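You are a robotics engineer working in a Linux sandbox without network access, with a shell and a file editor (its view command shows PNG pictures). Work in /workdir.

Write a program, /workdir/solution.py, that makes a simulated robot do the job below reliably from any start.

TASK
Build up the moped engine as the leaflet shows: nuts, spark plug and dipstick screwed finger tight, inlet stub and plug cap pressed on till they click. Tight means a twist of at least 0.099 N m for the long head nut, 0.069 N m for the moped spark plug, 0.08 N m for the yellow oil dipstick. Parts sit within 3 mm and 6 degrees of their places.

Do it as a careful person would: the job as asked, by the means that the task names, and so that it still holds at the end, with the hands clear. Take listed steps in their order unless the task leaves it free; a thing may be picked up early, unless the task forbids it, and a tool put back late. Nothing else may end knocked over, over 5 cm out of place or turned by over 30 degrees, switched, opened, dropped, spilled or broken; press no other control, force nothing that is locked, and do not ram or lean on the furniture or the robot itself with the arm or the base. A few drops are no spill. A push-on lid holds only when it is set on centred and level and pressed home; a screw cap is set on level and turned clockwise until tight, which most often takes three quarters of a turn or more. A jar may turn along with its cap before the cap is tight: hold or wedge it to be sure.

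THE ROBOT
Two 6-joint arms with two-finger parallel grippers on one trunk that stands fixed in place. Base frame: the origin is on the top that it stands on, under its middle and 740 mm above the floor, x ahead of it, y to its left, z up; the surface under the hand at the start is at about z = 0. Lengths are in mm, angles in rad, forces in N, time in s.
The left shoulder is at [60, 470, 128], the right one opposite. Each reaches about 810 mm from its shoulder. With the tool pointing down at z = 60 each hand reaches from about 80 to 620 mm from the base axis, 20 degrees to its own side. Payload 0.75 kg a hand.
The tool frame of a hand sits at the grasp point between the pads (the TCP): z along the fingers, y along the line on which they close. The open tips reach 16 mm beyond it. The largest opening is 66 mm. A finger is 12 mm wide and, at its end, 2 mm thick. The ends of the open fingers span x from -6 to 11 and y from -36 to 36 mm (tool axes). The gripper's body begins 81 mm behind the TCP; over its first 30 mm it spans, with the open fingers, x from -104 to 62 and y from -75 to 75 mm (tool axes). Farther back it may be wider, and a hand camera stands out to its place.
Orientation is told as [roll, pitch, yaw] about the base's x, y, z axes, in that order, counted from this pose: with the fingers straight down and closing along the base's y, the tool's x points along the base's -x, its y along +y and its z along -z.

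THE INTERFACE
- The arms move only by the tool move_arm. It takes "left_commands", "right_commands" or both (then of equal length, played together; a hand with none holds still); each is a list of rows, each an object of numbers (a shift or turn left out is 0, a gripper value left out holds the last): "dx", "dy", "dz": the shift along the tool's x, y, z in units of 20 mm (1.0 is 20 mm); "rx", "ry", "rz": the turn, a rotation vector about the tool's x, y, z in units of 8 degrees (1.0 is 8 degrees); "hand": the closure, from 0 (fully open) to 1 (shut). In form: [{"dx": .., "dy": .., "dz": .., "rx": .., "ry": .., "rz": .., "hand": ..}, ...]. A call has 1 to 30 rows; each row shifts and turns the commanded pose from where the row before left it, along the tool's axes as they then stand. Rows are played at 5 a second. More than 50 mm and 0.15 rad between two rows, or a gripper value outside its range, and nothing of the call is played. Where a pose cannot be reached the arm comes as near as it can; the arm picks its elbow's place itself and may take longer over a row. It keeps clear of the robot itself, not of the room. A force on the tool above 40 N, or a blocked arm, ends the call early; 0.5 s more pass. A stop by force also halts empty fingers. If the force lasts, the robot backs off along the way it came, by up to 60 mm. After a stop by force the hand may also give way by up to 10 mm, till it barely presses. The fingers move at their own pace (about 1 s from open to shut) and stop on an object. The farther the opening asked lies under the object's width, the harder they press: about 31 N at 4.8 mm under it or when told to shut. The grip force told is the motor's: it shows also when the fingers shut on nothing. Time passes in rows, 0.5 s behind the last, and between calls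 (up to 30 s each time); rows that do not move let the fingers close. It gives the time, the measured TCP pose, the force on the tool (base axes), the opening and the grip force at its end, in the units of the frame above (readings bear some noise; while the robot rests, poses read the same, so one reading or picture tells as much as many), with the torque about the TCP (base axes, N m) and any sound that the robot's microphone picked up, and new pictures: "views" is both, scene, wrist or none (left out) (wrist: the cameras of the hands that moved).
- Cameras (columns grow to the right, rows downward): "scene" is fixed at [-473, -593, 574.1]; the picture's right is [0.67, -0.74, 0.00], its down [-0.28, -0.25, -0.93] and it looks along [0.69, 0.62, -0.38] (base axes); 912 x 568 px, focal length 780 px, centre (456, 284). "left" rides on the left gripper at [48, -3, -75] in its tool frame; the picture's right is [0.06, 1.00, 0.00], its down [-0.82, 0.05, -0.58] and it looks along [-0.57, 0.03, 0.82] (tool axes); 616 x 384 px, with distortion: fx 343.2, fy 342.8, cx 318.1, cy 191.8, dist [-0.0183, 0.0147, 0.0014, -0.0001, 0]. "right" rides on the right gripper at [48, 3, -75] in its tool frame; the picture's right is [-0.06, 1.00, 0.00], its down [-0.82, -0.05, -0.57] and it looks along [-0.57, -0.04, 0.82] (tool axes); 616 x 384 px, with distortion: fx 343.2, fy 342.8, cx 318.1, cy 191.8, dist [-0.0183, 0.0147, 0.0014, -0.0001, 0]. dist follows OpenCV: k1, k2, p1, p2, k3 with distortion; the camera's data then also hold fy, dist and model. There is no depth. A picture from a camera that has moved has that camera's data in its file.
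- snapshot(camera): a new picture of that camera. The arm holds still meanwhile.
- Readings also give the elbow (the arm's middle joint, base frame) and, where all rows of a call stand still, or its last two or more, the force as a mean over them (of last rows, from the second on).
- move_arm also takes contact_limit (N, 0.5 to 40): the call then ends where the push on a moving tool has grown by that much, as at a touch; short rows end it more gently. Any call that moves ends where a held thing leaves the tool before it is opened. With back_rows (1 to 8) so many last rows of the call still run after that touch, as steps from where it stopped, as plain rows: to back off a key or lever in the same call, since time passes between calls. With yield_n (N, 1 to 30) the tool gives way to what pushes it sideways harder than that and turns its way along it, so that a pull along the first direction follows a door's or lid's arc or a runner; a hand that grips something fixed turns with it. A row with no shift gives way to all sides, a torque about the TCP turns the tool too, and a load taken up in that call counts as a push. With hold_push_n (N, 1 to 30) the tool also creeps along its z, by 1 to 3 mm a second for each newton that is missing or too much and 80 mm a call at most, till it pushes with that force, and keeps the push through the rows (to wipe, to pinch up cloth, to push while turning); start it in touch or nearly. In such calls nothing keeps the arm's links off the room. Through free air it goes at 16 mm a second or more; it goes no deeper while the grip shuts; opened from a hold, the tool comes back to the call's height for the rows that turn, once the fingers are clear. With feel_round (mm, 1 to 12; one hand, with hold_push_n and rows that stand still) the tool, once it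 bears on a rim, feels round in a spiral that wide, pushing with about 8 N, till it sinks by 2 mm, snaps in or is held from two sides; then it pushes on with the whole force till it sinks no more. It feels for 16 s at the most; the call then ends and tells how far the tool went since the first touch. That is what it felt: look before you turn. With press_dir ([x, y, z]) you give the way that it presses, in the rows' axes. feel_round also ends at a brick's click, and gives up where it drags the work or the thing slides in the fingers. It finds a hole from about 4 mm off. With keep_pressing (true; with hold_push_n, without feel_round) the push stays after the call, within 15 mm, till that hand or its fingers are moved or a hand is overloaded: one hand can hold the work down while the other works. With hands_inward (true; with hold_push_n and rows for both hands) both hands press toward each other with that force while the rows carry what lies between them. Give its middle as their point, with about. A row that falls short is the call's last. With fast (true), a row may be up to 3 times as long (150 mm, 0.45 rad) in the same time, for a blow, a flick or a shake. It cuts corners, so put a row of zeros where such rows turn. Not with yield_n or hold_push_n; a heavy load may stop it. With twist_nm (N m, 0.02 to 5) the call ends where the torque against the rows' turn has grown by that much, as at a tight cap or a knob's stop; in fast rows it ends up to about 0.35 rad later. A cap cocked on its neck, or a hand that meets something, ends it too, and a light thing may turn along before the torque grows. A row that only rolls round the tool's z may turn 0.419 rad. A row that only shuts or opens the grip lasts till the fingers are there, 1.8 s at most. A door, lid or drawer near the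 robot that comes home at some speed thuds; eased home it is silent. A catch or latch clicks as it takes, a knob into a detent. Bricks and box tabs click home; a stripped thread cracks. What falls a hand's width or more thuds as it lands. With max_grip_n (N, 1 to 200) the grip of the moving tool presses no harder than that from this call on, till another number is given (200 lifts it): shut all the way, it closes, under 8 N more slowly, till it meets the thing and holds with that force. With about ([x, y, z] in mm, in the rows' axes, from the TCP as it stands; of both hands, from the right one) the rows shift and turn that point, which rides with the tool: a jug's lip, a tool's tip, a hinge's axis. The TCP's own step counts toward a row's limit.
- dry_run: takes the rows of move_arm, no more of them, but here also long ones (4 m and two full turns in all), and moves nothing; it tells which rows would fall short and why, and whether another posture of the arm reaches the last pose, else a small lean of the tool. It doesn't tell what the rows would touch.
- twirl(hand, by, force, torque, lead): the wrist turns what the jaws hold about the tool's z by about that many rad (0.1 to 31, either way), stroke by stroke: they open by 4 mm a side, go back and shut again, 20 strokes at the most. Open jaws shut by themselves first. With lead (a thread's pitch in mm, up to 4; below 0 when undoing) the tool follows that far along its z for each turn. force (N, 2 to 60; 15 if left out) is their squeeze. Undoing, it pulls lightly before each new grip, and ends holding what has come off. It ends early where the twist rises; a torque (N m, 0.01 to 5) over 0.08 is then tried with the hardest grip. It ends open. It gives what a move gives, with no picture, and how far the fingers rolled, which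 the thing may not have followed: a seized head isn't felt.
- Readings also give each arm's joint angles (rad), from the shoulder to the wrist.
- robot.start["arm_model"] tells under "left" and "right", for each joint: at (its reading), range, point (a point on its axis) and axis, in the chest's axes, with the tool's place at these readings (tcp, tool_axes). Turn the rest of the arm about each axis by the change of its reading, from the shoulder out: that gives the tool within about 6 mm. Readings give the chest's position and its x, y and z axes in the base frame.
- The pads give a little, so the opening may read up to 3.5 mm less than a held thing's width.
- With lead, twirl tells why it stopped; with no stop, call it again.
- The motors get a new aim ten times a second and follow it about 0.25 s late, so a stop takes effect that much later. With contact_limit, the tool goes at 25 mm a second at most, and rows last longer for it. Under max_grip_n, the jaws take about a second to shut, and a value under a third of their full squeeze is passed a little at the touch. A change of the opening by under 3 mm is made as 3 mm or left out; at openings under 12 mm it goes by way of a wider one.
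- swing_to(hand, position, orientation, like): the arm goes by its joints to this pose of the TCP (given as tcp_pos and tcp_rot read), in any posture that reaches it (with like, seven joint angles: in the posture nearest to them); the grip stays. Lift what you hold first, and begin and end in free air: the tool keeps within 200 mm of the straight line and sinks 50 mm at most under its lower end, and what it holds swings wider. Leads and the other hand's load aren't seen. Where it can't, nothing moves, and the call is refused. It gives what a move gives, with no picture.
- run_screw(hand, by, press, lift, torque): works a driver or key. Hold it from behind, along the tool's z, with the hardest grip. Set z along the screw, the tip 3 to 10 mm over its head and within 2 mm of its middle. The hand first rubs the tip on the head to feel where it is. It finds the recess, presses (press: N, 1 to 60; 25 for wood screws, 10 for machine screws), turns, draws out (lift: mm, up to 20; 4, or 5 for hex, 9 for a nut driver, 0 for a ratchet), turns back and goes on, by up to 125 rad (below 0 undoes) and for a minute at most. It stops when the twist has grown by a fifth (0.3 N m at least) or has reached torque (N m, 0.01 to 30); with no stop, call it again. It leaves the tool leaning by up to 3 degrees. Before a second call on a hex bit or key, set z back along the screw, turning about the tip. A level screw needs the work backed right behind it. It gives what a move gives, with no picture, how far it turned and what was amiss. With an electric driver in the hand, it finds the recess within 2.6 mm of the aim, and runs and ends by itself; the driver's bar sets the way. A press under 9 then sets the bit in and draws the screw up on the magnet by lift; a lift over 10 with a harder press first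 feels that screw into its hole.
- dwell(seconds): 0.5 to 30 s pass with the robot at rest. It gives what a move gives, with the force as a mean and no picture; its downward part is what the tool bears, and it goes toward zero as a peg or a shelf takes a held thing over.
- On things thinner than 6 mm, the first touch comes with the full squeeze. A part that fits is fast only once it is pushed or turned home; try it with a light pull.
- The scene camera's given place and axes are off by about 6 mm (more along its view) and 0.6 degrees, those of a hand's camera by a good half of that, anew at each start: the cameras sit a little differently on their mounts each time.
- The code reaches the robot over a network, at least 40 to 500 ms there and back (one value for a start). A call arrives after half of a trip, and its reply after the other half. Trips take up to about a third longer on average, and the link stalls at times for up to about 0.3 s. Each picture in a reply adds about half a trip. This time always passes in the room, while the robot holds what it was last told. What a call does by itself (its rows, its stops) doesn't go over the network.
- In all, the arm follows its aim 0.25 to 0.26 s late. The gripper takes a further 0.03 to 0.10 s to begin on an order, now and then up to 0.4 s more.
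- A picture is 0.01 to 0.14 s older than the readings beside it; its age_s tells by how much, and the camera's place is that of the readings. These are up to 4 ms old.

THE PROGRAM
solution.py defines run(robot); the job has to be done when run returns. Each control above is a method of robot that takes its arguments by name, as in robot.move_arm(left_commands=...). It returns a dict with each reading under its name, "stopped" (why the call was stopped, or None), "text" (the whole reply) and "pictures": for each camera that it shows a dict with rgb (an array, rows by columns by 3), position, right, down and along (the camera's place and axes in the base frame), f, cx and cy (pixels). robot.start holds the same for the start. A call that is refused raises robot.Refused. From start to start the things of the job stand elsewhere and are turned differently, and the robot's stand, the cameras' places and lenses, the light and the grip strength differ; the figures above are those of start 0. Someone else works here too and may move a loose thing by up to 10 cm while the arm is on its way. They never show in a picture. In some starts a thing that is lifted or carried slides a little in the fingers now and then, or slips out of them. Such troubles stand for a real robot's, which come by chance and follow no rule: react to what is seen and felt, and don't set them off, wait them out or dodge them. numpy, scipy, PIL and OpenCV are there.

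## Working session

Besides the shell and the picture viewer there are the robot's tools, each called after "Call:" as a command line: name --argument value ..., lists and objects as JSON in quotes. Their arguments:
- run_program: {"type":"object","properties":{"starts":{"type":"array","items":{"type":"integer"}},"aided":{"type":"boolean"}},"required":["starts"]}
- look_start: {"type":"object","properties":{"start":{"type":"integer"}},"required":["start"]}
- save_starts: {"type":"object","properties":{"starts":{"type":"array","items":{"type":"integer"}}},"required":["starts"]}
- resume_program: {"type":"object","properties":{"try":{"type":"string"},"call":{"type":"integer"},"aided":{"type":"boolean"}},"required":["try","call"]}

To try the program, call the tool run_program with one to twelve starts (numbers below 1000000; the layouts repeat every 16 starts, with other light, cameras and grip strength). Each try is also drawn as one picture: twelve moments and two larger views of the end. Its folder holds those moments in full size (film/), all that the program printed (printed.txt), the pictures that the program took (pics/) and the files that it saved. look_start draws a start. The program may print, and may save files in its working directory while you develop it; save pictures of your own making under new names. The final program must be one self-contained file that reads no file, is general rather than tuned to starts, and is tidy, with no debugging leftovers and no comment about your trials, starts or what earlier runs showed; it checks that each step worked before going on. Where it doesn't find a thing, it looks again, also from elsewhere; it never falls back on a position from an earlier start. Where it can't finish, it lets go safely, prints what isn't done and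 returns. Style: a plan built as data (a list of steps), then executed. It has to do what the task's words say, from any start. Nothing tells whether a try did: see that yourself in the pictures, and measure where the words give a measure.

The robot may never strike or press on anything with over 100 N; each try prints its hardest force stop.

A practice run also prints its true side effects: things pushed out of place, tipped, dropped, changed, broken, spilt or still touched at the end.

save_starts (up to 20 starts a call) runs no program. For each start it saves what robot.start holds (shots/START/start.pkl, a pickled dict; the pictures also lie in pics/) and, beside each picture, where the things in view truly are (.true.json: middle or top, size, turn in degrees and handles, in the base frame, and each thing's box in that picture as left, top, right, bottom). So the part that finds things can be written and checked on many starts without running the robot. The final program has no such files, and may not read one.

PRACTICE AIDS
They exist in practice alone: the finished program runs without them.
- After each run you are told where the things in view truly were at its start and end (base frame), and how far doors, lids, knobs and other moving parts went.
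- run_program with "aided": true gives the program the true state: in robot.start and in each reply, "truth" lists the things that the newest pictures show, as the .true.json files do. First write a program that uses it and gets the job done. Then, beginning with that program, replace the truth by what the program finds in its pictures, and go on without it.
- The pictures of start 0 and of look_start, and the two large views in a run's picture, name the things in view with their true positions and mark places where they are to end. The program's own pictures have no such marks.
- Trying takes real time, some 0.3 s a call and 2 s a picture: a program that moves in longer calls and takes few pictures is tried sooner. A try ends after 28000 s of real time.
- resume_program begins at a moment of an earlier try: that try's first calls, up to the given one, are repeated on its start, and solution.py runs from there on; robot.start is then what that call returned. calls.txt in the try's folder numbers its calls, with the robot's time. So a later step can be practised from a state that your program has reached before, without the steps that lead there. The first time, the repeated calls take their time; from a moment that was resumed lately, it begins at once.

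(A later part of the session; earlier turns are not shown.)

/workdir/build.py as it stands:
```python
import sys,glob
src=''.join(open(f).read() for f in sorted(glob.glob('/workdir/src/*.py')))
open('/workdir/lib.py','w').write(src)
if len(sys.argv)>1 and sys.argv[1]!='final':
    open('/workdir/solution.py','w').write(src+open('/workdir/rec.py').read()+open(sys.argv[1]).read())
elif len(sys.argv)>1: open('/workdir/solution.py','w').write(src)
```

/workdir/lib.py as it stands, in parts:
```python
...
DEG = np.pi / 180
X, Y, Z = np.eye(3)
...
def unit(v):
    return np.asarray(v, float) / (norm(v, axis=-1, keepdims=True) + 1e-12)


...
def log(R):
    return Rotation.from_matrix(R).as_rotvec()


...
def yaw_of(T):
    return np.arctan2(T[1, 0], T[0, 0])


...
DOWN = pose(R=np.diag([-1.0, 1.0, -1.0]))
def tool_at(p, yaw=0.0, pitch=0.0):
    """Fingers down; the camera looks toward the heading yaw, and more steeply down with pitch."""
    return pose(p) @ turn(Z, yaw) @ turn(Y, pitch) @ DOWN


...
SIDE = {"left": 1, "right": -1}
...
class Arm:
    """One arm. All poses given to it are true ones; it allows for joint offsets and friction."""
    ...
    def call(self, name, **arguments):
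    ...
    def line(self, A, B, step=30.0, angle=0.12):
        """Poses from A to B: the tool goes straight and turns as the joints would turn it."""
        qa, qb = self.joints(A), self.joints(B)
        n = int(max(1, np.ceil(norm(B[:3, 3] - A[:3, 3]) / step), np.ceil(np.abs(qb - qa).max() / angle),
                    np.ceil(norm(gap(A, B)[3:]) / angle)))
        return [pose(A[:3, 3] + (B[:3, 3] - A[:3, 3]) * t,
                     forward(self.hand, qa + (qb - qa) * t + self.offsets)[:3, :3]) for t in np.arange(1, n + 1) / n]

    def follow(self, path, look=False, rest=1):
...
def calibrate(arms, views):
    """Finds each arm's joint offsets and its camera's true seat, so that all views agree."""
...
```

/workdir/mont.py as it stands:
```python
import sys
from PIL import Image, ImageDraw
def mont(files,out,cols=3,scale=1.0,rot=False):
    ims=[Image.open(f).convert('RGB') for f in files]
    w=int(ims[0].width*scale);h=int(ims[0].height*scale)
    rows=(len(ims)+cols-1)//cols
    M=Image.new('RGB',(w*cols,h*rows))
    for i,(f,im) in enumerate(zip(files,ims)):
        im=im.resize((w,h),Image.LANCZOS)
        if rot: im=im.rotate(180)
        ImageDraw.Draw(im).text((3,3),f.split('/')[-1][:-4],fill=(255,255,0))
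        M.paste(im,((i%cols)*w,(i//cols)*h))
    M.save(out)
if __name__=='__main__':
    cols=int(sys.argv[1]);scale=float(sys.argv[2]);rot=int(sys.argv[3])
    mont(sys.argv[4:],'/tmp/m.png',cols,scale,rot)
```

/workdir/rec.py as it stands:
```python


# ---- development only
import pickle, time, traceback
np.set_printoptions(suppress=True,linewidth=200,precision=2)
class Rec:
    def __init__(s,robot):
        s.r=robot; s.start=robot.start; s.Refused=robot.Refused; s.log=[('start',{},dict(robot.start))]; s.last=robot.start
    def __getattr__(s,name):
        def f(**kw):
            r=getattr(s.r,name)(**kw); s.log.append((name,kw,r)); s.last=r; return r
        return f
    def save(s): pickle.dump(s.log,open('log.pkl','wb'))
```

Call:
run_program --starts '[0]'

```text
start 0: the program ran to its end; ended at 137 s after 72 calls; force stops 0; side effects: none; picture: runs/008_start0/film.png
truly, at the start (base frame, mm): green base gasket middle [313.0, 459.0, 25.0], turned -90.0 degrees; cylinder barrel middle [176.0, 232.0, 35.0], turned 179.0 degrees; copper head gasket middle [423.0, 459.0, 25.0], turned -90.0 degrees; cylinder head middle [344.0, 324.0, 18.0], turned -95.0 degrees; thick head washer middle [210.0, -96.0, 22.0], turned -91.0 degrees; thick head washer middle [210.0, -136.0, 22.0], turned -91.0 degrees; thick head washer middle [209.0, -176.0, 22.0], turned -91.0 degrees; thick head washer middle [208.0, -216.0, 22.0], turned -91.0 degrees; reed valve block middle [401.0, 47.0, 23.0], turned -178.0 degrees; long head nut middle [306.0, -243.0, 19.0], turned 69.0 degrees; long head nut middle [353.0, -60.0, 7.0], turned 41.0 degrees; long head nut middle [251.0, -60.0, 12.0], turned 89.0 degrees; long head nut middle [98.0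, -100.0, 7.0], turned 29.0 degrees; black inlet stub middle [269.0, -316.0, 21.0], turned 55.0 degrees; yellow oil dipstick middle [473.0, -250.0, 14.0], turned -34.0 degrees; moped spark plug middle [365.0, -186.0, 64.0], turned -91.0 degrees
truly, at the end (base frame, mm): green base gasket middle [313.0, 459.0, 25.0], turned -90.0 degrees; cylinder barrel middle [176.0, 232.0, 35.0], turned 179.0 degrees; copper head gasket middle [423.0, 459.0, 25.0], turned -90.0 degrees; cylinder head middle [344.0, 324.0, 18.0], turned -95.0 degrees; thick head washer middle [210.0, -96.0, 22.0], turned -91.0 degrees; thick head washer middle [210.0, -136.0, 22.0], turned -91.0 degrees; thick head washer middle [209.0, -176.0, 22.0], turned -91.0 degrees; thick head washer middle [208.0, -216.0, 22.0], turned -91.0 degrees; reed valve block middle [401.0, 47.0, 23.0], turned -178.0 degrees; long head nut middle [306.0, -243.0, 19.0], turned 69.0 degrees; long head nut middle [353.0, -60.0, 7.0], turned 41.0 degrees; long head nut middle [251.0, -60.0, 12.0], turned 89.0 degrees; long head nut middle [98.0, -100.0, 7.0], turned 29.0 degrees; black inlet stub middle [269.0, -316.0, 21.0], turned 55.0 degrees; yellow oil dipstick middle [473.0, -250.0, 14.0], turned -34.0 degrees; moped spark plug middle [365.0, -186.0, 64.0], turned -91.0 degrees
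2  0.7 -2.4] dq [ 0.5  2.   7.   2.  -7.9 -2.1] lag [  1.   -2.4 -17.1  -3.7   3.9  -1.5] [ 1.  1. -1. -1.  1.  1.]
2 1 115.2 err [-0.7 -0.  -1. ] dq [-0.5  1.1  2.7 -1.5 -1.1 -0.7] lag [ -6.7 -15.9 -16.6  -1.3   1.4  -1.7] [-0.5 -1.  -1.  -1.   1.   1. ]
2 2 116.4 err [-0.5 -0.1 -0.1] dq [-0.2 -1.8  1.7 -1.8 -0.8 -0.3] lag [ -1.3 -13.6 -17.1   4.7   1.7  -2.5] [ 0.5 -1.  -1.   1.   1.   0.7]
3 0 117.6 err [-0.3 -0.2 -0.4] dq [-1.2 -0.6  1.8 -0.1 -2.  -0.1] lag [ 2.7 -0.7 -3.7 -1.4  1.4 -1.8] [ 1.  1.  1. -1. -1.  1.]
3 1 118.8 err [-0.6  0.3  0.1] dq [-0.7  0.5 -0.8  0.7  4.5  0.2] lag [  2.8  -4.3 -15.9   0.9  -2.6  -4.7] [ 1.   0.6 -1.   0.1  1.   0.1]
3 2 120.0 err [-0.3  0.2  0.6] dq [-0.5 -5.5  2.   0.9 -1.2 -3.7] lag [ 1.  -5.6 -5.9 -1.8  0.5 -1.9] [ 0.7 -0.5  0.8 -0.7 -1.  -0.2]
4 0 121.2 err [-0.9  0.1  0.1] dq [-0.6 -3.   2.  -1.3  1.2  0.9] lag [ -8.3   3.6 -18.9   4.6  -1.6  -7.2] [-1.  1. -1.  1.  1. -1.]
4 1 122.4 err [ 0.1 -0.1 -0. ] dq [-1.4  0.1  0.1  1.6 -0.6 -1.1] lag [  1.8   2.2 -18.1   2.4   0.3  -5.4] [ 0.6  1.  -1.   1.  -1.  -0.9]
4 2 123.6 err [0.1 0.4 0.1] dq [ 3.1 -0.4  0.  -1.3  0.6 -1.5] lag [  0.6  -4.6 -11.9  -1.   -1.3   1. ] [ 1.  -0.1 -0.1 -1.   0.6  1. ]
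5 0 124.8 err [-0.4 -0.2  0.6] dq [-0.6 -3.7  0.5 -1.5  0.7  4.2] lag [ 2.6 -7.2 -4.8  5.  -0.9 -3.9] [ 1. -1.  1.  1. -1.  1.]
5 1 126.0 err [ 0.4  0.3 -0.4] dq [-1.5  0.   1.4  4.3 -3.3 -0.9] lag [  1.8   3.3 -16.   -0.    2.6  -6. ] [ 0.6  1.  -0.5  1.  -0.7 -1. ]
5 2 127.2 err [-0.1  0.2 -0.5] dq [ 0.9  1.7  0.4 -0.6  0.4  0.4] lag [  2.1  -4.6 -19.2  -1.7  -0.8  -2.4] [ 1.  -0.  -1.  -1.   1.   0.9]
6 0 128.4 err [1.1 0.4 0.3] dq [ 4.1 -3.4  1.4  0.6 -5.6  3.8] lag [-12.6  -6.1 -20.5   1.5   5.  -10.4] [-1. -1. -1.  1.  1. -1.]
6 1 129.6 err [-0.  -0.1 -1. ] dq [ 0.7  2.1  1.9 -1.1 -3.   0.1] lag [-11.4   1.3 -21.7  -0.2   5.5  -8.7] [-1.   1.  -1.  -0.6  1.  -1. ]
6 2 130.8 err [-0.3 -0.5  0.5] dq [-1.9 -1.7 -0.6 -1.   1.2 -2.3] lag [ -7.4  -6.5 -20.2   3.1   3.   -3.9] [-0.7 -1.  -1.   1.   1.  -0.1]
7 0 132.1 err [-0.6  0.  -0. ] dq [ 4.1 -0.2  0.3 -6.   2.3  5.7] lag [-2.3  2.9 -6.1  4.7  0.5 -7.8] [ 1.  1.  1. -1. -1.  1.]
7 1 133.3 err [-0.1 -0.2 -1.1] dq [ 0.3  4.1  0.8 -1.7 -1.4  5.2] lag [-11.5  -5.4 -16.1   5.8   3.  -14.4] [-1.   0.2 -0.3  1.  -1.  -1. ]
7 2 134.5 err [ 0.1 -0.4 -0.7] dq [-2.6  4.  -0.5  1.2 -0.6  0.3] lag [ -4.8 -12.7 -18.6   3.9   3.9 -12.3] [-0.3 -1.  -0.8  1.   1.  -1. ]
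[ -4.8  -5.4 -13.3   3.3   3.   -9.4] [5.3 5.5 7.3 1.1 0.5 2.8]
```

```bash
cd /workdir; sed -n 1,50p runs/008_start0/printed.txt
```

```text
1.7 None [ 1.1 -1.7 -2.8  2.  14.  -0. ]
3.9 None [ 1.7  2.3 -3.3 -5.  14.   0. ]
left 5.8 err [ 3.6  2.7 -3.4  5.   4.4 -0.8] [1. 1. 1. 1. 1. 1.]
left 9.1 err [ 4.1  6.2 -6.  -7.  -2.   4.8] [-1.   1.   0.4 -1.  -1.   1. ]
left 12.2 err [-3.1  6.2 -5.1 -0.3  0.8  3.3] [-1.  1. -1. -1.  1. -1.]
left 14.8 err [-8.7 -5.3  3.9 -0.8 -5.2 -0.7] [-1.  1. -1. -1. -1. -1.]
left 17.3 err [-1.1 -0.2  9.6  7.3 -3.8 -1.3] [ 1.  1. -1.  1.  1.  1.]
left 20.0 err [ 3.   9.2 -3.7  2.9  6.   1.4] [ 1.  1. -1.  1.  1.  1.]
left 23.6 err [-0.3  8.2 -3.3 -1.3 -3.9  5. ] [-1. -1.  1.  1. -1. -1.]
left 26.0 err [ 2.6  1.3  3.3 -9.2 -5.1  3.8] [ 1. -1.  1. -1. -1. -1.]
left 31.5 err [-3.6  4.4  5.6 -2.  -6.9 -6.7] [ 1.   0.7  0.4 -1.  -1.   1. ]
right 36.9 err [ -3.3   1.1   1.6   2.4   0.7 -10.3] [ 1.  1. -1.  1.  1.  1.]
right 39.5 err [-6.5  5.   4.6 -5.9 -2.9 -2.1] [-1.  1. -1. -1.  1. -1.]
right 42.6 err [ 1.7 -6.2  9.5 -4.3 -8.1 -0.7] [ 1. -1.  1. -1. -1. -1.]
right 45.5 err [ 1.9  3.8  6.3  7.6 -3.9 -5.8] [ 1.  1. -1.  1.  1.  1.]
right 48.1 err [  6.7   5.9   4.5   0.2 -10.9  -1.8] [ 1. -1.  1.  1. -1.  1.]
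right 50.5 err [ 0.7  3.4 -1.6  1.8 -4.3 -2.8] [ 1. -1.  1.  1. -1.  1.]
right 53.2 err [ 3.9  8.4  0.3 -4.4 -5.1  0.4] [ 1.  1. -1. -1. -1. -1.]
right 57.6 err [-3.5  2.5  3.7  4.1  4.5 -1.8] [-1. -1.  1.  1.  1. -1.]
right 63.1 err [ 1.7  6.1  1.  -4.8  1.4 -1.7] [-0.5  1.  -1.  -1.   1.   1. ]
{'left': np.int64(2191), 'right': np.int64(1159)} 4.565572738647461
left [ 13.7  -0.7   5.1 -39.3  -6.3 -18.2] [-1.  -0.4  1.7 -3.7 -5.9 -0.2]
right [-10.3  -0.1   1.8  27.5   5.1  12. ] [ 0.7 -2.   2.9 -3.3 -2.7  0.6]
0 0 74.3 err [ 1.8  0.1 -2.9] dq [ 0.9  8.  -1.4  5.9  1.6  7.6] lag [ -8.4  -6.  -19.6   1.1   3.4 -10.6] [-1.  1. -1.  1.  1. -1.]
0 1 75.5 err [ 0.4 -1.8 -3.7] dq [ -0.5   4.4   6.4  -2.3 -10.2   1.7] lag [ -6.3 -26.4  -7.   -6.2   4.8  -8.8] [-0.9 -1.   1.  -1.  -1.  -1. ]
0 2 76.7 err [0.8 0.6 0.1] dq [ 2.   2.3 -3.4  1.   4.6 -0.8] lag [  2.  -26.8 -18.4   3.4   2.1  -7.3] [ 0.5 -1.  -1.   1.   1.  -1. ]
1 0 77.9 err [1.4 0.8 0.4] dq [ 5.1 -0.5 -0.6 -2.3 -0.5 -2.1] lag [  1.4 -25.2  -2.8  -5.2  -0.5   3. ] [ 1. -1.  1. -1. -1.  1.]
1 1 79.1 err [ 0.6  0.9 -0.8] dq [ 3.8 -2.4  6.  -2.7 -4.1  5.4] lag [-13.4  -7.1 -12.8   7.    7.   -3.3] [-1.   0.5  0.6  1.   0.5  1. ]
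1 2 80.3 err [-0.3 -0.2 -0.7] dq [-4.4  4.5 -3.8  7.2  5.9 -1.4] lag [ -7.3  -7.4 -17.9  -1.4   0.3  -7.1] [-1.  1. -1.  1.  1. -1.]
2 0 81.4 err [-1.9 -0.8  0.1] dq [-2.6 -4.4  5.8 -5.  -5.6  1.9] lag [ -6.7 -21.4 -10.7  -2.3   4.8  -9.6] [-1. -1.  1. -1. -1. -1.]
2 1 82.7 err [0.  0.7 0.3] dq [ 2.8 -1.1  0.6 -3.8  1.7 -1.5] lag [  1.7  -3.1 -21.6   6.9   2.7  -7.2] [ 1.  1. -1.  1.  1. -1.]
2 2 83.9 err [ 0.4  0.4 -0.3] dq [ 1.  -0.1  1.1  0.7 -0.4 -0.8] lag [ -9.6  -3.5 -19.6   4.5   2.3   0.1] [-1.   1.  -0.6  1.  -1.   1. ]
3 0 85.1 err [ 0.5 -0.4  0.8] dq [-0.2  0.8 -3.8  1.5  0.4 -3.4] lag [  2.9  -4.4 -18.1   3.4   3.1   3.2] [ 1.  1. -1.  1.  1.  1.]
3 1 86.3 err [-0.  -0.5 -1.4] dq [-0.5  0.6  3.9 -0.5 -4.6 -2.2] lag [ -1.2 -22.  -11.6  -3.7   6.9   3.9] [ 0.2 -0.8  1.  -1.  -0.4  1. ]
3 2 87.5 err [-0.4  0.1  2.7] dq [ -0.8   0.8 -10.3   0.3   9.9   3.3] lag [  0.7 -20.1 -10.4   1.9  -5.1  -0.4] [ 0.5 -0.6 -1.   0.5  1.   1. ]
4 0 88.7 err [-1.  -1.2  0.5] dq [-3.4 -0.6 -0.8 -0.3 -1.8 -1.4] lag [  6.8 -23.4  -6.5  -3.7   3.4   2.5] [ 1. -1.  1. -1. -1.  1.]
4 1 89.9 err [-0.1 -0.3 -0.3] dq [-0.5 -0.4  1.7 -0.  -2.4  3.4] lag [ 5.8 -8.1 -9.4  1.3  2.2 -1.5] [1.  0.6 0.8 0.3 1.  1. ]
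4 2 91.1 err [-0.4 -0.5  1.2] dq [-1.2 -1.1 -2.3 -0.3  0.2  2.8] lag [  3.5  -9.  -13.    0.5   0.9 -10.4] [ 0.5  0.4 -1.   0.   1.  -1. ]
5 0 92.3 err [ 0.   0.4 -1.2] dq [-1.3  3.7 -0.9  4.   4.6 -4. ] lag [ -5.9  -7.3 -13.1   0.2  -3.6  -5.2] [-1.  1. -1.  1.  1. -1.]
5 1 93.5 err [-0.2  0.1  0.1] dq [ 2.8 -0.2 -0.2 -6.4  1.4 -1.4] lag [  3.7 -23.9  -6.8   1.7   0.6   1.7] [ 1.  -1.   0.9 -1.  -1.   1. ]
5 2 94.6 err [0.1 0.5 0.2] dq [ 2.5 -0.9  0.6 -3.3  0.4  0.8] lag [ -9.7 -12.4  -9.9   7.    0.8   0.2] [-1.   0.2  0.2  1.  -1.   1. ]
6 0 95.9 err [-0.4 -0.6 -1. ] dq [-1.   1.3  1.4 -1.4 -1.6  0.1] lag [ -7.6  -6.5 -15.1   6.9  -0.4  -6.9] [-1.  1. -1.  1.  1. -1.]
6 1 97.1 err [0.4 0.5 0.1] dq [-1.   0.7 -1.2  5.1  2.2 -0.7] lag [  5.6 -24.7 -13.3   1.2  -3.4  -2.8] [ 1.  -1.  -1.   1.   1.  -0.1]
6 2 98.2 err [-0.1  0.9  0.7] dq [-0.2 -1.7  0.   2.3  2.7  1.7] lag [  5.3 -19.8  -7.   -3.5  -1.9  -1.8] [ 1.  -0.7  1.  -1.  -1.   0.7]
7 0 99.4 err [-1.2 -0.6  0.3] dq [-4.6  0.8 -2.2  2.9  2.7 -7.8] lag [ 9.8 -6.4 -6.  -5.4 -3.4  7.8] [ 1.   1.   0.7 -1.  -1.   1. ]
7 1 100.6 err [ 0.4 -0.2  0. ] dq [ 1.   0.6 -0.9 -1.  -0.6 -1.9] lag [  6.8 -22.2  -5.   -3.1  -1.5   6.2] [ 1.  -0.8  1.  -1.  -1.   1. ]
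7 2 101.8 err [ 0.4 -0.2  0. ] dq [ 1.   0.4 -0.8 -1.  -0.8  4. ] lag [ -7.6 -20.4  -5.    3.4  -2.4   1.3] [-1.  -0.6  0.9  1.   0.6  1. ]
[ -0.2 -15.3  -8.9  -0.2  -2.4  -1.3] [ 7.2  8.9  3.9  3.1 -0.8  4.4]
0 0 106.8 err [1.5 1.2 2.5] dq [13.3 -5.6 -4.7 -5.6  3.8 15.1] lag [ -6.3  -0.8  -0.4   2.3  -5.4 -12. ] [ 1.  1.  1. -1. -1.  1.]
0 1 108.0 err [0.3 0.3 0.8] dq [-0.8 -2.1 -1.2  3.   1.2  4.8] lag [ -9.9  -1.2  -1.3   1.3  -4.9 -14.3] [-1.  1.  1.  1. -1. -1.]
```

```bash
cd /workdir
cat > exp/e2.py <<'E'
SURVEY={'left':[(250,480,260,0,20),(330,350,280,-40,-15),(250,300,270,0,20),(130,200,260,0,25),(250,130,280,0,20),(350,150,270,-35,8),(250,100,290,20,-20),(300,200,280,50,-5),(350,250,270,-80,0)],
 'right':[(250,-330,250,0,20),(420,-300,230,0,20),(330,-250,260,50,-15),(350,-140,260,25,10),(250,-120,270,0,20),(130,-170,260,0,25),(250,-100,290,10,-20),(300,-200,260,90,0),(330,-200,260,-50,-5)]}
def run(robot):
    R=Rec(robot)
    try: main(R)
    finally: R.save()
def main(robot):
    arms={}
    for h in SIDE: arms[h]=Arm(robot,h,arms)
    views=[]
    for h,a in arms.items():
        T=tool_at((280,400*SIDE[h],290))
        r=a.call('swing_to',hand=h,position=T[:3,3].tolist(),orientation=[0,0,0]); a.aim=T
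    for h,a in arms.items():
        for x,y,z,yaw,pit in SURVEY[h]:
            a.follow(a.line(a.tool,tool_at((x,y,z),yaw*DEG,pit*DEG)),look=True,rest=2); views.append(a.view)
        a.follow(a.line(a.tool,tool_at((280,400*SIDE[h],290))))
    print(calibrate(arms,views))
    pickle.dump({h:(a.offsets,a.mount,a.told_mount) for h,a in arms.items()},open('cal.pkl','wb'))
    one=robot.start['left_tcp_pos'][1]>200
    if one: L=[('left',(150,224,40),[(0,15,210),(90,-10,200),(20,-25,200),(-70,-15,220)]),('left',(324,265,18),[(0,25,190),(-60,0,200),(30,-10,190),(-120,-10,190)]),
       ('left',(349,432,25),[(0,25,160),(60,0,170),(-60,-10,170)]),('left',(458,443,25),[(0,20,160),(-30,-20,170)]),
       ('left',(125,57,7),[(-40,10,140),(-90,0,150)]),('left',(290,80,120),[(0,-30,250),(-35,-30,270),(-75,-25,270)]),
       ('right',(134,-90,23),[(60,20,150),(90,-15,150),(130,-15,150),(40,-20,160)]),('right',(172,-244,16),[(0,20,150),(60,-15,150),(20,-20,150)]),
       ('right',(381,-240,65),[(0,-25,160),(50,-20,160),(-30,0,160)]),('right',(406,-79,24),[(50,0,190),(70,-10,190)]),('right',(290,-20,80),[(40,-25,230),(75,-15,200),(50,15,190)])]
    else: L=[('right',(473,-250,14),[(0,15,140),(50,-10,140),(-40,-10,140),(100,0,140)]),('right',(290,-210,22),[(0,15,140),(60,-5,150),(-40,-10,150)]),
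       ('right',(209,-156,22),[(0,15,140),(40,-15,140)]),('right',(98,-100,7),[(60,10,140),(100,-10,140)]),('right',(269,-316,21),[(0,15,150),(60,-10,150)])]
    for h,P,vs in L:
        a=arms[h]
        for i,(yaw,pit,d) in enumerate(vs):
            T=tool_at((0,0,0),yaw*DEG,pit*DEG); C=T@a.mount
            T[:3,3]=np.array(P)-C[:3,3]-d*unit(C[:3,2]-0.12*C[:3,1])
            try:
                path=[]; A=a.tool
                if i==0 or P[2]>70:
                    for B in (tool_at((*A[:2,3],240),yaw_of(A@DOWN)),tool_at((*T[:2,3],240),yaw*DEG)): path+=a.line(A,B); A=B
                a.follow(path+a.line(A,T),look=True,rest=2); print(len(robot.log)-1,h,P,yaw,pit,T[:3,3])
            except Trouble as e: print(e,P,yaw)
        if P==(290,80,120):
            a.follow(a.line(a.tool,tool_at((280,400,290))))
E
python3 build.py exp/e2.py
```

```text
(no output)
```

Call:
run_program --starts '[0,1]'

```text
start 0: the program ran to its end; ended at 134 s after 36 calls; force stops 0; side effects: none; picture: runs/009_start0/film.png
truly, at the start (base frame, mm): green base gasket middle [313.0, 459.0, 25.0], turned -90.0 degrees; cylinder barrel middle [176.0, 232.0, 35.0], turned 179.0 degrees; copper head gasket middle [423.0, 459.0, 25.0], turned -90.0 degrees; cylinder head middle [344.0, 324.0, 18.0], turned -95.0 degrees; thick head washer middle [210.0, -96.0, 22.0], turned -91.0 degrees; thick head washer middle [210.0, -136.0, 22.0], turned -91.0 degrees; thick head washer middle [209.0, -176.0, 22.0], turned -91.0 degrees; thick head washer middle [208.0, -216.0, 22.0], turned -91.0 degrees; reed valve block middle [401.0, 47.0, 23.0], turned -178.0 degrees; long head nut middle [306.0, -243.0, 19.0], turned 69.0 degrees; long head nut middle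 [353.0, -60.0, 7.0], turned 41.0 degrees; long head nut middle [251.0, -60.0, 12.0], turned 89.0 degrees; long head nut middle [98.0, -100.0, 7.0], turned 29.0 degrees; black inlet stub middle [269.0, -316.0, 21.0], turned 55.0 degrees; yellow oil dipstick middle [473.0, -250.0, 14.0], turned -34.0 degrees; moped spark plug middle [365.0, -186.0, 64.0], turned -91.0 degrees
truly, at the end (base frame, mm): green base gasket middle [313.0, 459.0, 25.0], turned -90.0 degrees; cylinder barrel middle [176.0, 232.0, 35.0], turned 179.0 degrees; copper head gasket middle [423.0, 459.0, 25.0], turned -90.0 degrees; cylinder head middle [344.0, 324.0, 18.0], turned -95.0 degrees; thick head washer middle [210.0, -96.0, 22.0], turned -91.0 degrees; thick head washer middle [210.0, -136.0, 22.0], turned -91.0 degrees; thick head washer middle [209.0, -176.0, 22.0], turned -91.0 degrees; thick head washer middle [208.0, -216.0, 22.0], turned -91.0 degrees; reed valve block middle [401.0, 47.0, 23.0], turned -178.0 degrees; long head nut middle [306.0, -243.0, 19.0], turned 69.0 degrees; long head nut middle [353.0, -60.0, 7.0], turned 41.0 degrees; long head nut middle [251.0, -60.0, 12.0], turned 89.0 degrees; long head nut middle [98.0, -100.0, 7.0], turned 29.0 degrees; black inlet stub middle [269.0, -316.0, 21.0], turned 55.0 degrees; yellow oil dipstick middle [473.0, -250.0, 14.0], turned -34.0 degrees; moped spark plug middle [365.0, -186.0, 64.0], turned -91.0 degrees
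{'left': np.int64(2218), 'right': np.int64(1228)}
23 right (473, -250, 14) 0 15 [ 468.85 -247.48   67.02]
24 right (473, -250, 14) 50 -10 [ 454.24 -268.43   60.3 ]
25 right (473, -250, 14) -40 -10 [ 454.57 -231.24   60.3 ]
26 right (473, -250, 14) 100 0 [ 473.59 -267.9    64.14]
28 right (290, -210, 22) 0 15 [ 285.85 -207.48   75.02]
29 right (290, -210, 22) 60 -5 [ 273.79 -232.43   78.75]
30 right (290, -210, 22) -40 -10 [ 267.01 -187.03   76.13]
31 right (209, -156, 22) 0 15 [ 204.85 -153.48   75.02]
32 right (209, -156, 22) 40 -15 [ 184.31 -173.42   65.84]
33 right (98, -100, 7) 60 10 [  91.43 -106.32   59.46]
34 right (98, -100, 7) 100 -10 [ 100.06 -126.21   53.3 ]
35 right (269, -316, 21) 0 15 [ 262.54 -313.18   83.74]
36 right (269, -316, 21) 60 -10 [ 250.37 -342.63   75.13]

start 1: the program ran to its end; ended at 128 s after 36 calls; force stops 0; side effects: none; picture: runs/009_start1/film.png
truly, at the start (base frame, mm): green base gasket middle [349.0, 432.0, 25.0], turned -84.0 degrees; cylinder barrel middle [150.0, 224.0, 35.0], turned 47.0 degrees; copper head gasket middle [458.0, 443.0, 25.0], turned -84.0 degrees; cylinder head middle [324.0, 265.0, 18.0], turned -65.0 degrees; thick head washer middle [225.0, -152.0, 22.0], turned -90.0 degrees; thick head washer middle [225.0, -192.0, 22.0], turned -90.0 degrees; thick head washer middle [225.0, -232.0, 22.0], turned -90.0 degrees; thick head washer middle [225.0, -272.0, 22.0], turned -90.0 degrees; reed valve block middle [134.0, -90.0, 23.0], turned 28.0 degrees; long head nut middle [146.0, 121.0, 7.0], turned 104.0 degrees; long head nut middle [125.0, 57.0, 7.0], turned 137.0 degrees; long head nut middle [315.0, -317.0, 19.0], turned 85.0 degrees; long head nut middle [154.0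, -13.0, 7.0], turned -129.0 degrees; black inlet stub middle [172.0, -244.0, 16.0], turned -81.0 degrees; yellow oil dipstick middle [406.0, -79.0, 24.0], turned -9.0 degrees; moped spark plug middle [381.0, -240.0, 64.0], turned -90.0 degrees
truly, at the end (base frame, mm): green base gasket middle [349.0, 432.0, 25.0], turned -84.0 degrees; cylinder barrel middle [150.0, 224.0, 35.0], turned 47.0 degrees; copper head gasket middle [458.0, 443.0, 25.0], turned -84.0 degrees; cylinder head middle [324.0, 265.0, 18.0], turned -65.0 degrees; thick head washer middle [225.0, -152.0, 22.0], turned -90.0 degrees; thick head washer middle [225.0, -192.0, 22.0], turned -90.0 degrees; thick head washer middle [225.0, -232.0, 22.0], turned -90.0 degrees; thick head washer middle [225.0, -272.0, 22.0], turned -90.0 degrees; reed valve block middle [134.0, -90.0, 23.0], turned 28.0 degrees; long head nut middle [146.0, 121.0, 7.0], turned 104.0 degrees; long head nut middle [125.0, 57.0, 7.0], turned 137.0 degrees; long head nut middle [315.0, -317.0, 19.0], turned 85.0 degrees; long head nut middle [154.0, -13.0, 7.0], turned -129.0 degrees; black inlet stub middle [172.0, -244.0, 16.0], turned -81.0 degrees; yellow oil dipstick middle [406.0, -79.0, 24.0], turned -9.0 degrees; moped spark plug middle [381.0, -240.0, 64.0], turned -90.0 degrees
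{'left': np.int64(1676), 'right': np.int64(1353)}
23 right (473, -250, 14) 0 15 [ 467.08 -249.53   63.41]
24 right (473, -250, 14) 50 -10 [ 455.77 -269.81   56.28]
25 right (473, -250, 14) -40 -10 [ 453.19 -232.77   56.28]
26 right (473, -250, 14) 100 0 [ 475.75 -268.31   60.19]
28 right (290, -210, 22) 0 15 [ 284.08 -209.53   71.41]
29 right (290, -210, 22) 60 -5 [ 275.4  -233.92   74.72]
30 right (290, -210, 22) -40 -10 [ 265.54 -188.58   72.08]
31 right (209, -156, 22) 0 15 [ 203.08 -155.53   71.41]
32 right (209, -156, 22) 40 -15 [ 185.84 -174.82   61.83]
33 right (98, -100, 7) 60 10 [  92.49 -108.6    55.71]
34 right (98, -100, 7) 100 -10 [ 102.09 -125.93   49.28]
35 right (269, -316, 21) 0 15 [ 260.71 -315.31   80.12]
36 right (269, -316, 21) 60 -10 [ 252.15 -343.8    71.08]
```

```bash
cd /workdir; sed -i "s/one=robot.start\['left_tcp_pos'\]\[1\]>200/import os; one=os.getcwd().endswith('1')/" exp/e2.py; python3 build.py exp/e2.py
```

```text
(no output)
```

Call:
run_program --starts '[1]'

```text
start 1: the program ran to its end; ended at 224 s after 57 calls; force stops 0; side effects: none; picture: runs/010_start1/film.png
truly, at the start (base frame, mm): green base gasket middle [349.0, 432.0, 25.0], turned -84.0 degrees; cylinder barrel middle [150.0, 224.0, 35.0], turned 47.0 degrees; copper head gasket middle [458.0, 443.0, 25.0], turned -84.0 degrees; cylinder head middle [324.0, 265.0, 18.0], turned -65.0 degrees; thick head washer middle [225.0, -152.0, 22.0], turned -90.0 degrees; thick head washer middle [225.0, -192.0, 22.0], turned -90.0 degrees; thick head washer middle [225.0, -232.0, 22.0], turned -90.0 degrees; thick head washer middle [225.0, -272.0, 22.0], turned -90.0 degrees; reed valve block middle [134.0, -90.0, 23.0], turned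 28.0 degrees; long head nut middle [146.0, 121.0, 7.0], turned 104.0 degrees; long head nut middle [125.0, 57.0, 7.0], turned 137.0 degrees; long head nut middle [315.0, -317.0, 19.0], turned 85.0 degrees; long head nut middle [154.0, -13.0, 7.0], turned -129.0 degrees; black inlet stub middle [172.0, -244.0, 16.0], turned -81.0 degrees; yellow oil dipstick middle [406.0, -79.0, 24.0], turned -9.0 degrees; moped spark plug middle [381.0, -240.0, 64.0], turned -90.0 degrees
truly, at the end (base frame, mm): 
{'left': np.int64(1616), 'right': np.int64(1378)}
23 left (150, 224, 40) 0 15 [126.2  222.87 159.87]
24 left (150, 224, 40) 90 -10 [150.83 157.98 130.75]
25 left (150, 224, 40) 20 -25 [ 68.28 193.38 110.56]
26 left (150, 224, 40) -70 -15 [118.75 305.65 139.17]
27 left (324, 265, 18) 0 25 [322.56 264.48 120.23]
28 left (324, 265, 18) -60 0 [298.65 307.25 118.83]
29 left (324, 265, 18) 30 -10 [272.46 234.64 100.91]
30 left (324, 265, 18) -120 -10 [353.46 317.06 100.91]
31 left (349, 432, 25) 0 25 [349.32 432.4   97.29]
32 left (349, 432, 25) 60 0 [331.42 401.73  99.45]
33 left (349, 432, 25) -60 -10 [325.38 473.1   92.24]
34 left (458, 443, 25) 0 20 [452.02 443.4   97.05]
35 left (458, 443, 25) -30 -20 [407.5  472.26  82.99]
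37 left (125, 57, 7) -40 10 [116.38  65.55  57.94]
38 left (125, 57, 7) -90 0 [125.7   82.51  63.86]
39 left (290, 80, 120) 0 -30 [154.36  77.64 208.89]
40 left (290, 80, 120) -35 -30 [163.24 165.13 219.37]
41 left (290, 80, 120) -75 -25 [250.01 217.76 232.3 ]
43 right (134, -90, 23) 60 20 [131.9  -92.42  82.53]
44 right (134, -90, 23) 90 -15 [ 133.39 -126.72   69.96]
45 right (134, -90, 23) 130 -15 [ 157.14 -118.52   69.96]
46 right (134, -90, 23) 40 -20 [  96.56 -120.34   73.17]
47 right (172, -244, 16) 0 20 [ 168.85 -243.39   75.53]
48 right (172, -244, 16) 60 -15 [ 153.11 -275.5    62.96]
49 right (172, -244, 16) 20 -20 [ 133.57 -257.34   59.58]
50 right (381, -240, 65) 0 -25 [ 328.62 -239.18  110.78]
51 right (381, -240, 65) 50 -20 [ 349.39 -276.39  115.17]
52 right (381, -240, 65) -30 0 [ 357.06 -225.22  128.63]
53 right (406, -79, 24) 50 0 [ 377.53 -110.64  113.93]
54 right (406, -79, 24) 70 -10 [ 384.94 -132.53  105.18]
55 right (290, -20, 80) 40 -25 [205.15 -88.14 167.19]
56 right (290, -20, 80) 75 -15 [269.92 -88.41 163.08]
57 right (290, -20, 80) 50 15 [277.42 -32.7  177.87]
```

```bash
cd /workdir/runs/010_start1/pics; python3 /workdir/mont.py 3 1 1 $(ls *left.png | tail -n 18 | head -9) ; cp /tmp/m.png /tmp/m1.png;  python3 /workdir/mont.py 3 1 1 $(ls *left.png | tail -n 9); ls *png | tr '\n' ' '
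```

```text
000_left.png 000_right.png 000_scene.png 003_left.png 004_left.png 006_left.png 007_left.png 009_left.png 010_left.png 011_left.png 013_left.png 014_left.png 017_right.png 019_right.png 020_right.png 022_right.png 023_right.png 025_right.png 026_right.png 027_right.png 029_right.png 032_left.png 034_left.png 035_left.png 037_left.png 039_left.png 041_left.png 042_left.png 044_left.png 046_left.png 048_left.png 049_left.png 051_left.png 052_left.png 055_left.png 057_left.png 058_left.png 060_left.png 061_left.png 064_right.png 065_right.png 067_right.png 068_right.png 069_right.png 071_right.png 072_right.png 073_right.png 075_right.png 076_right.png 077_right.png 079_right.png 080_right.png 081_right.png 083_right.png 
```

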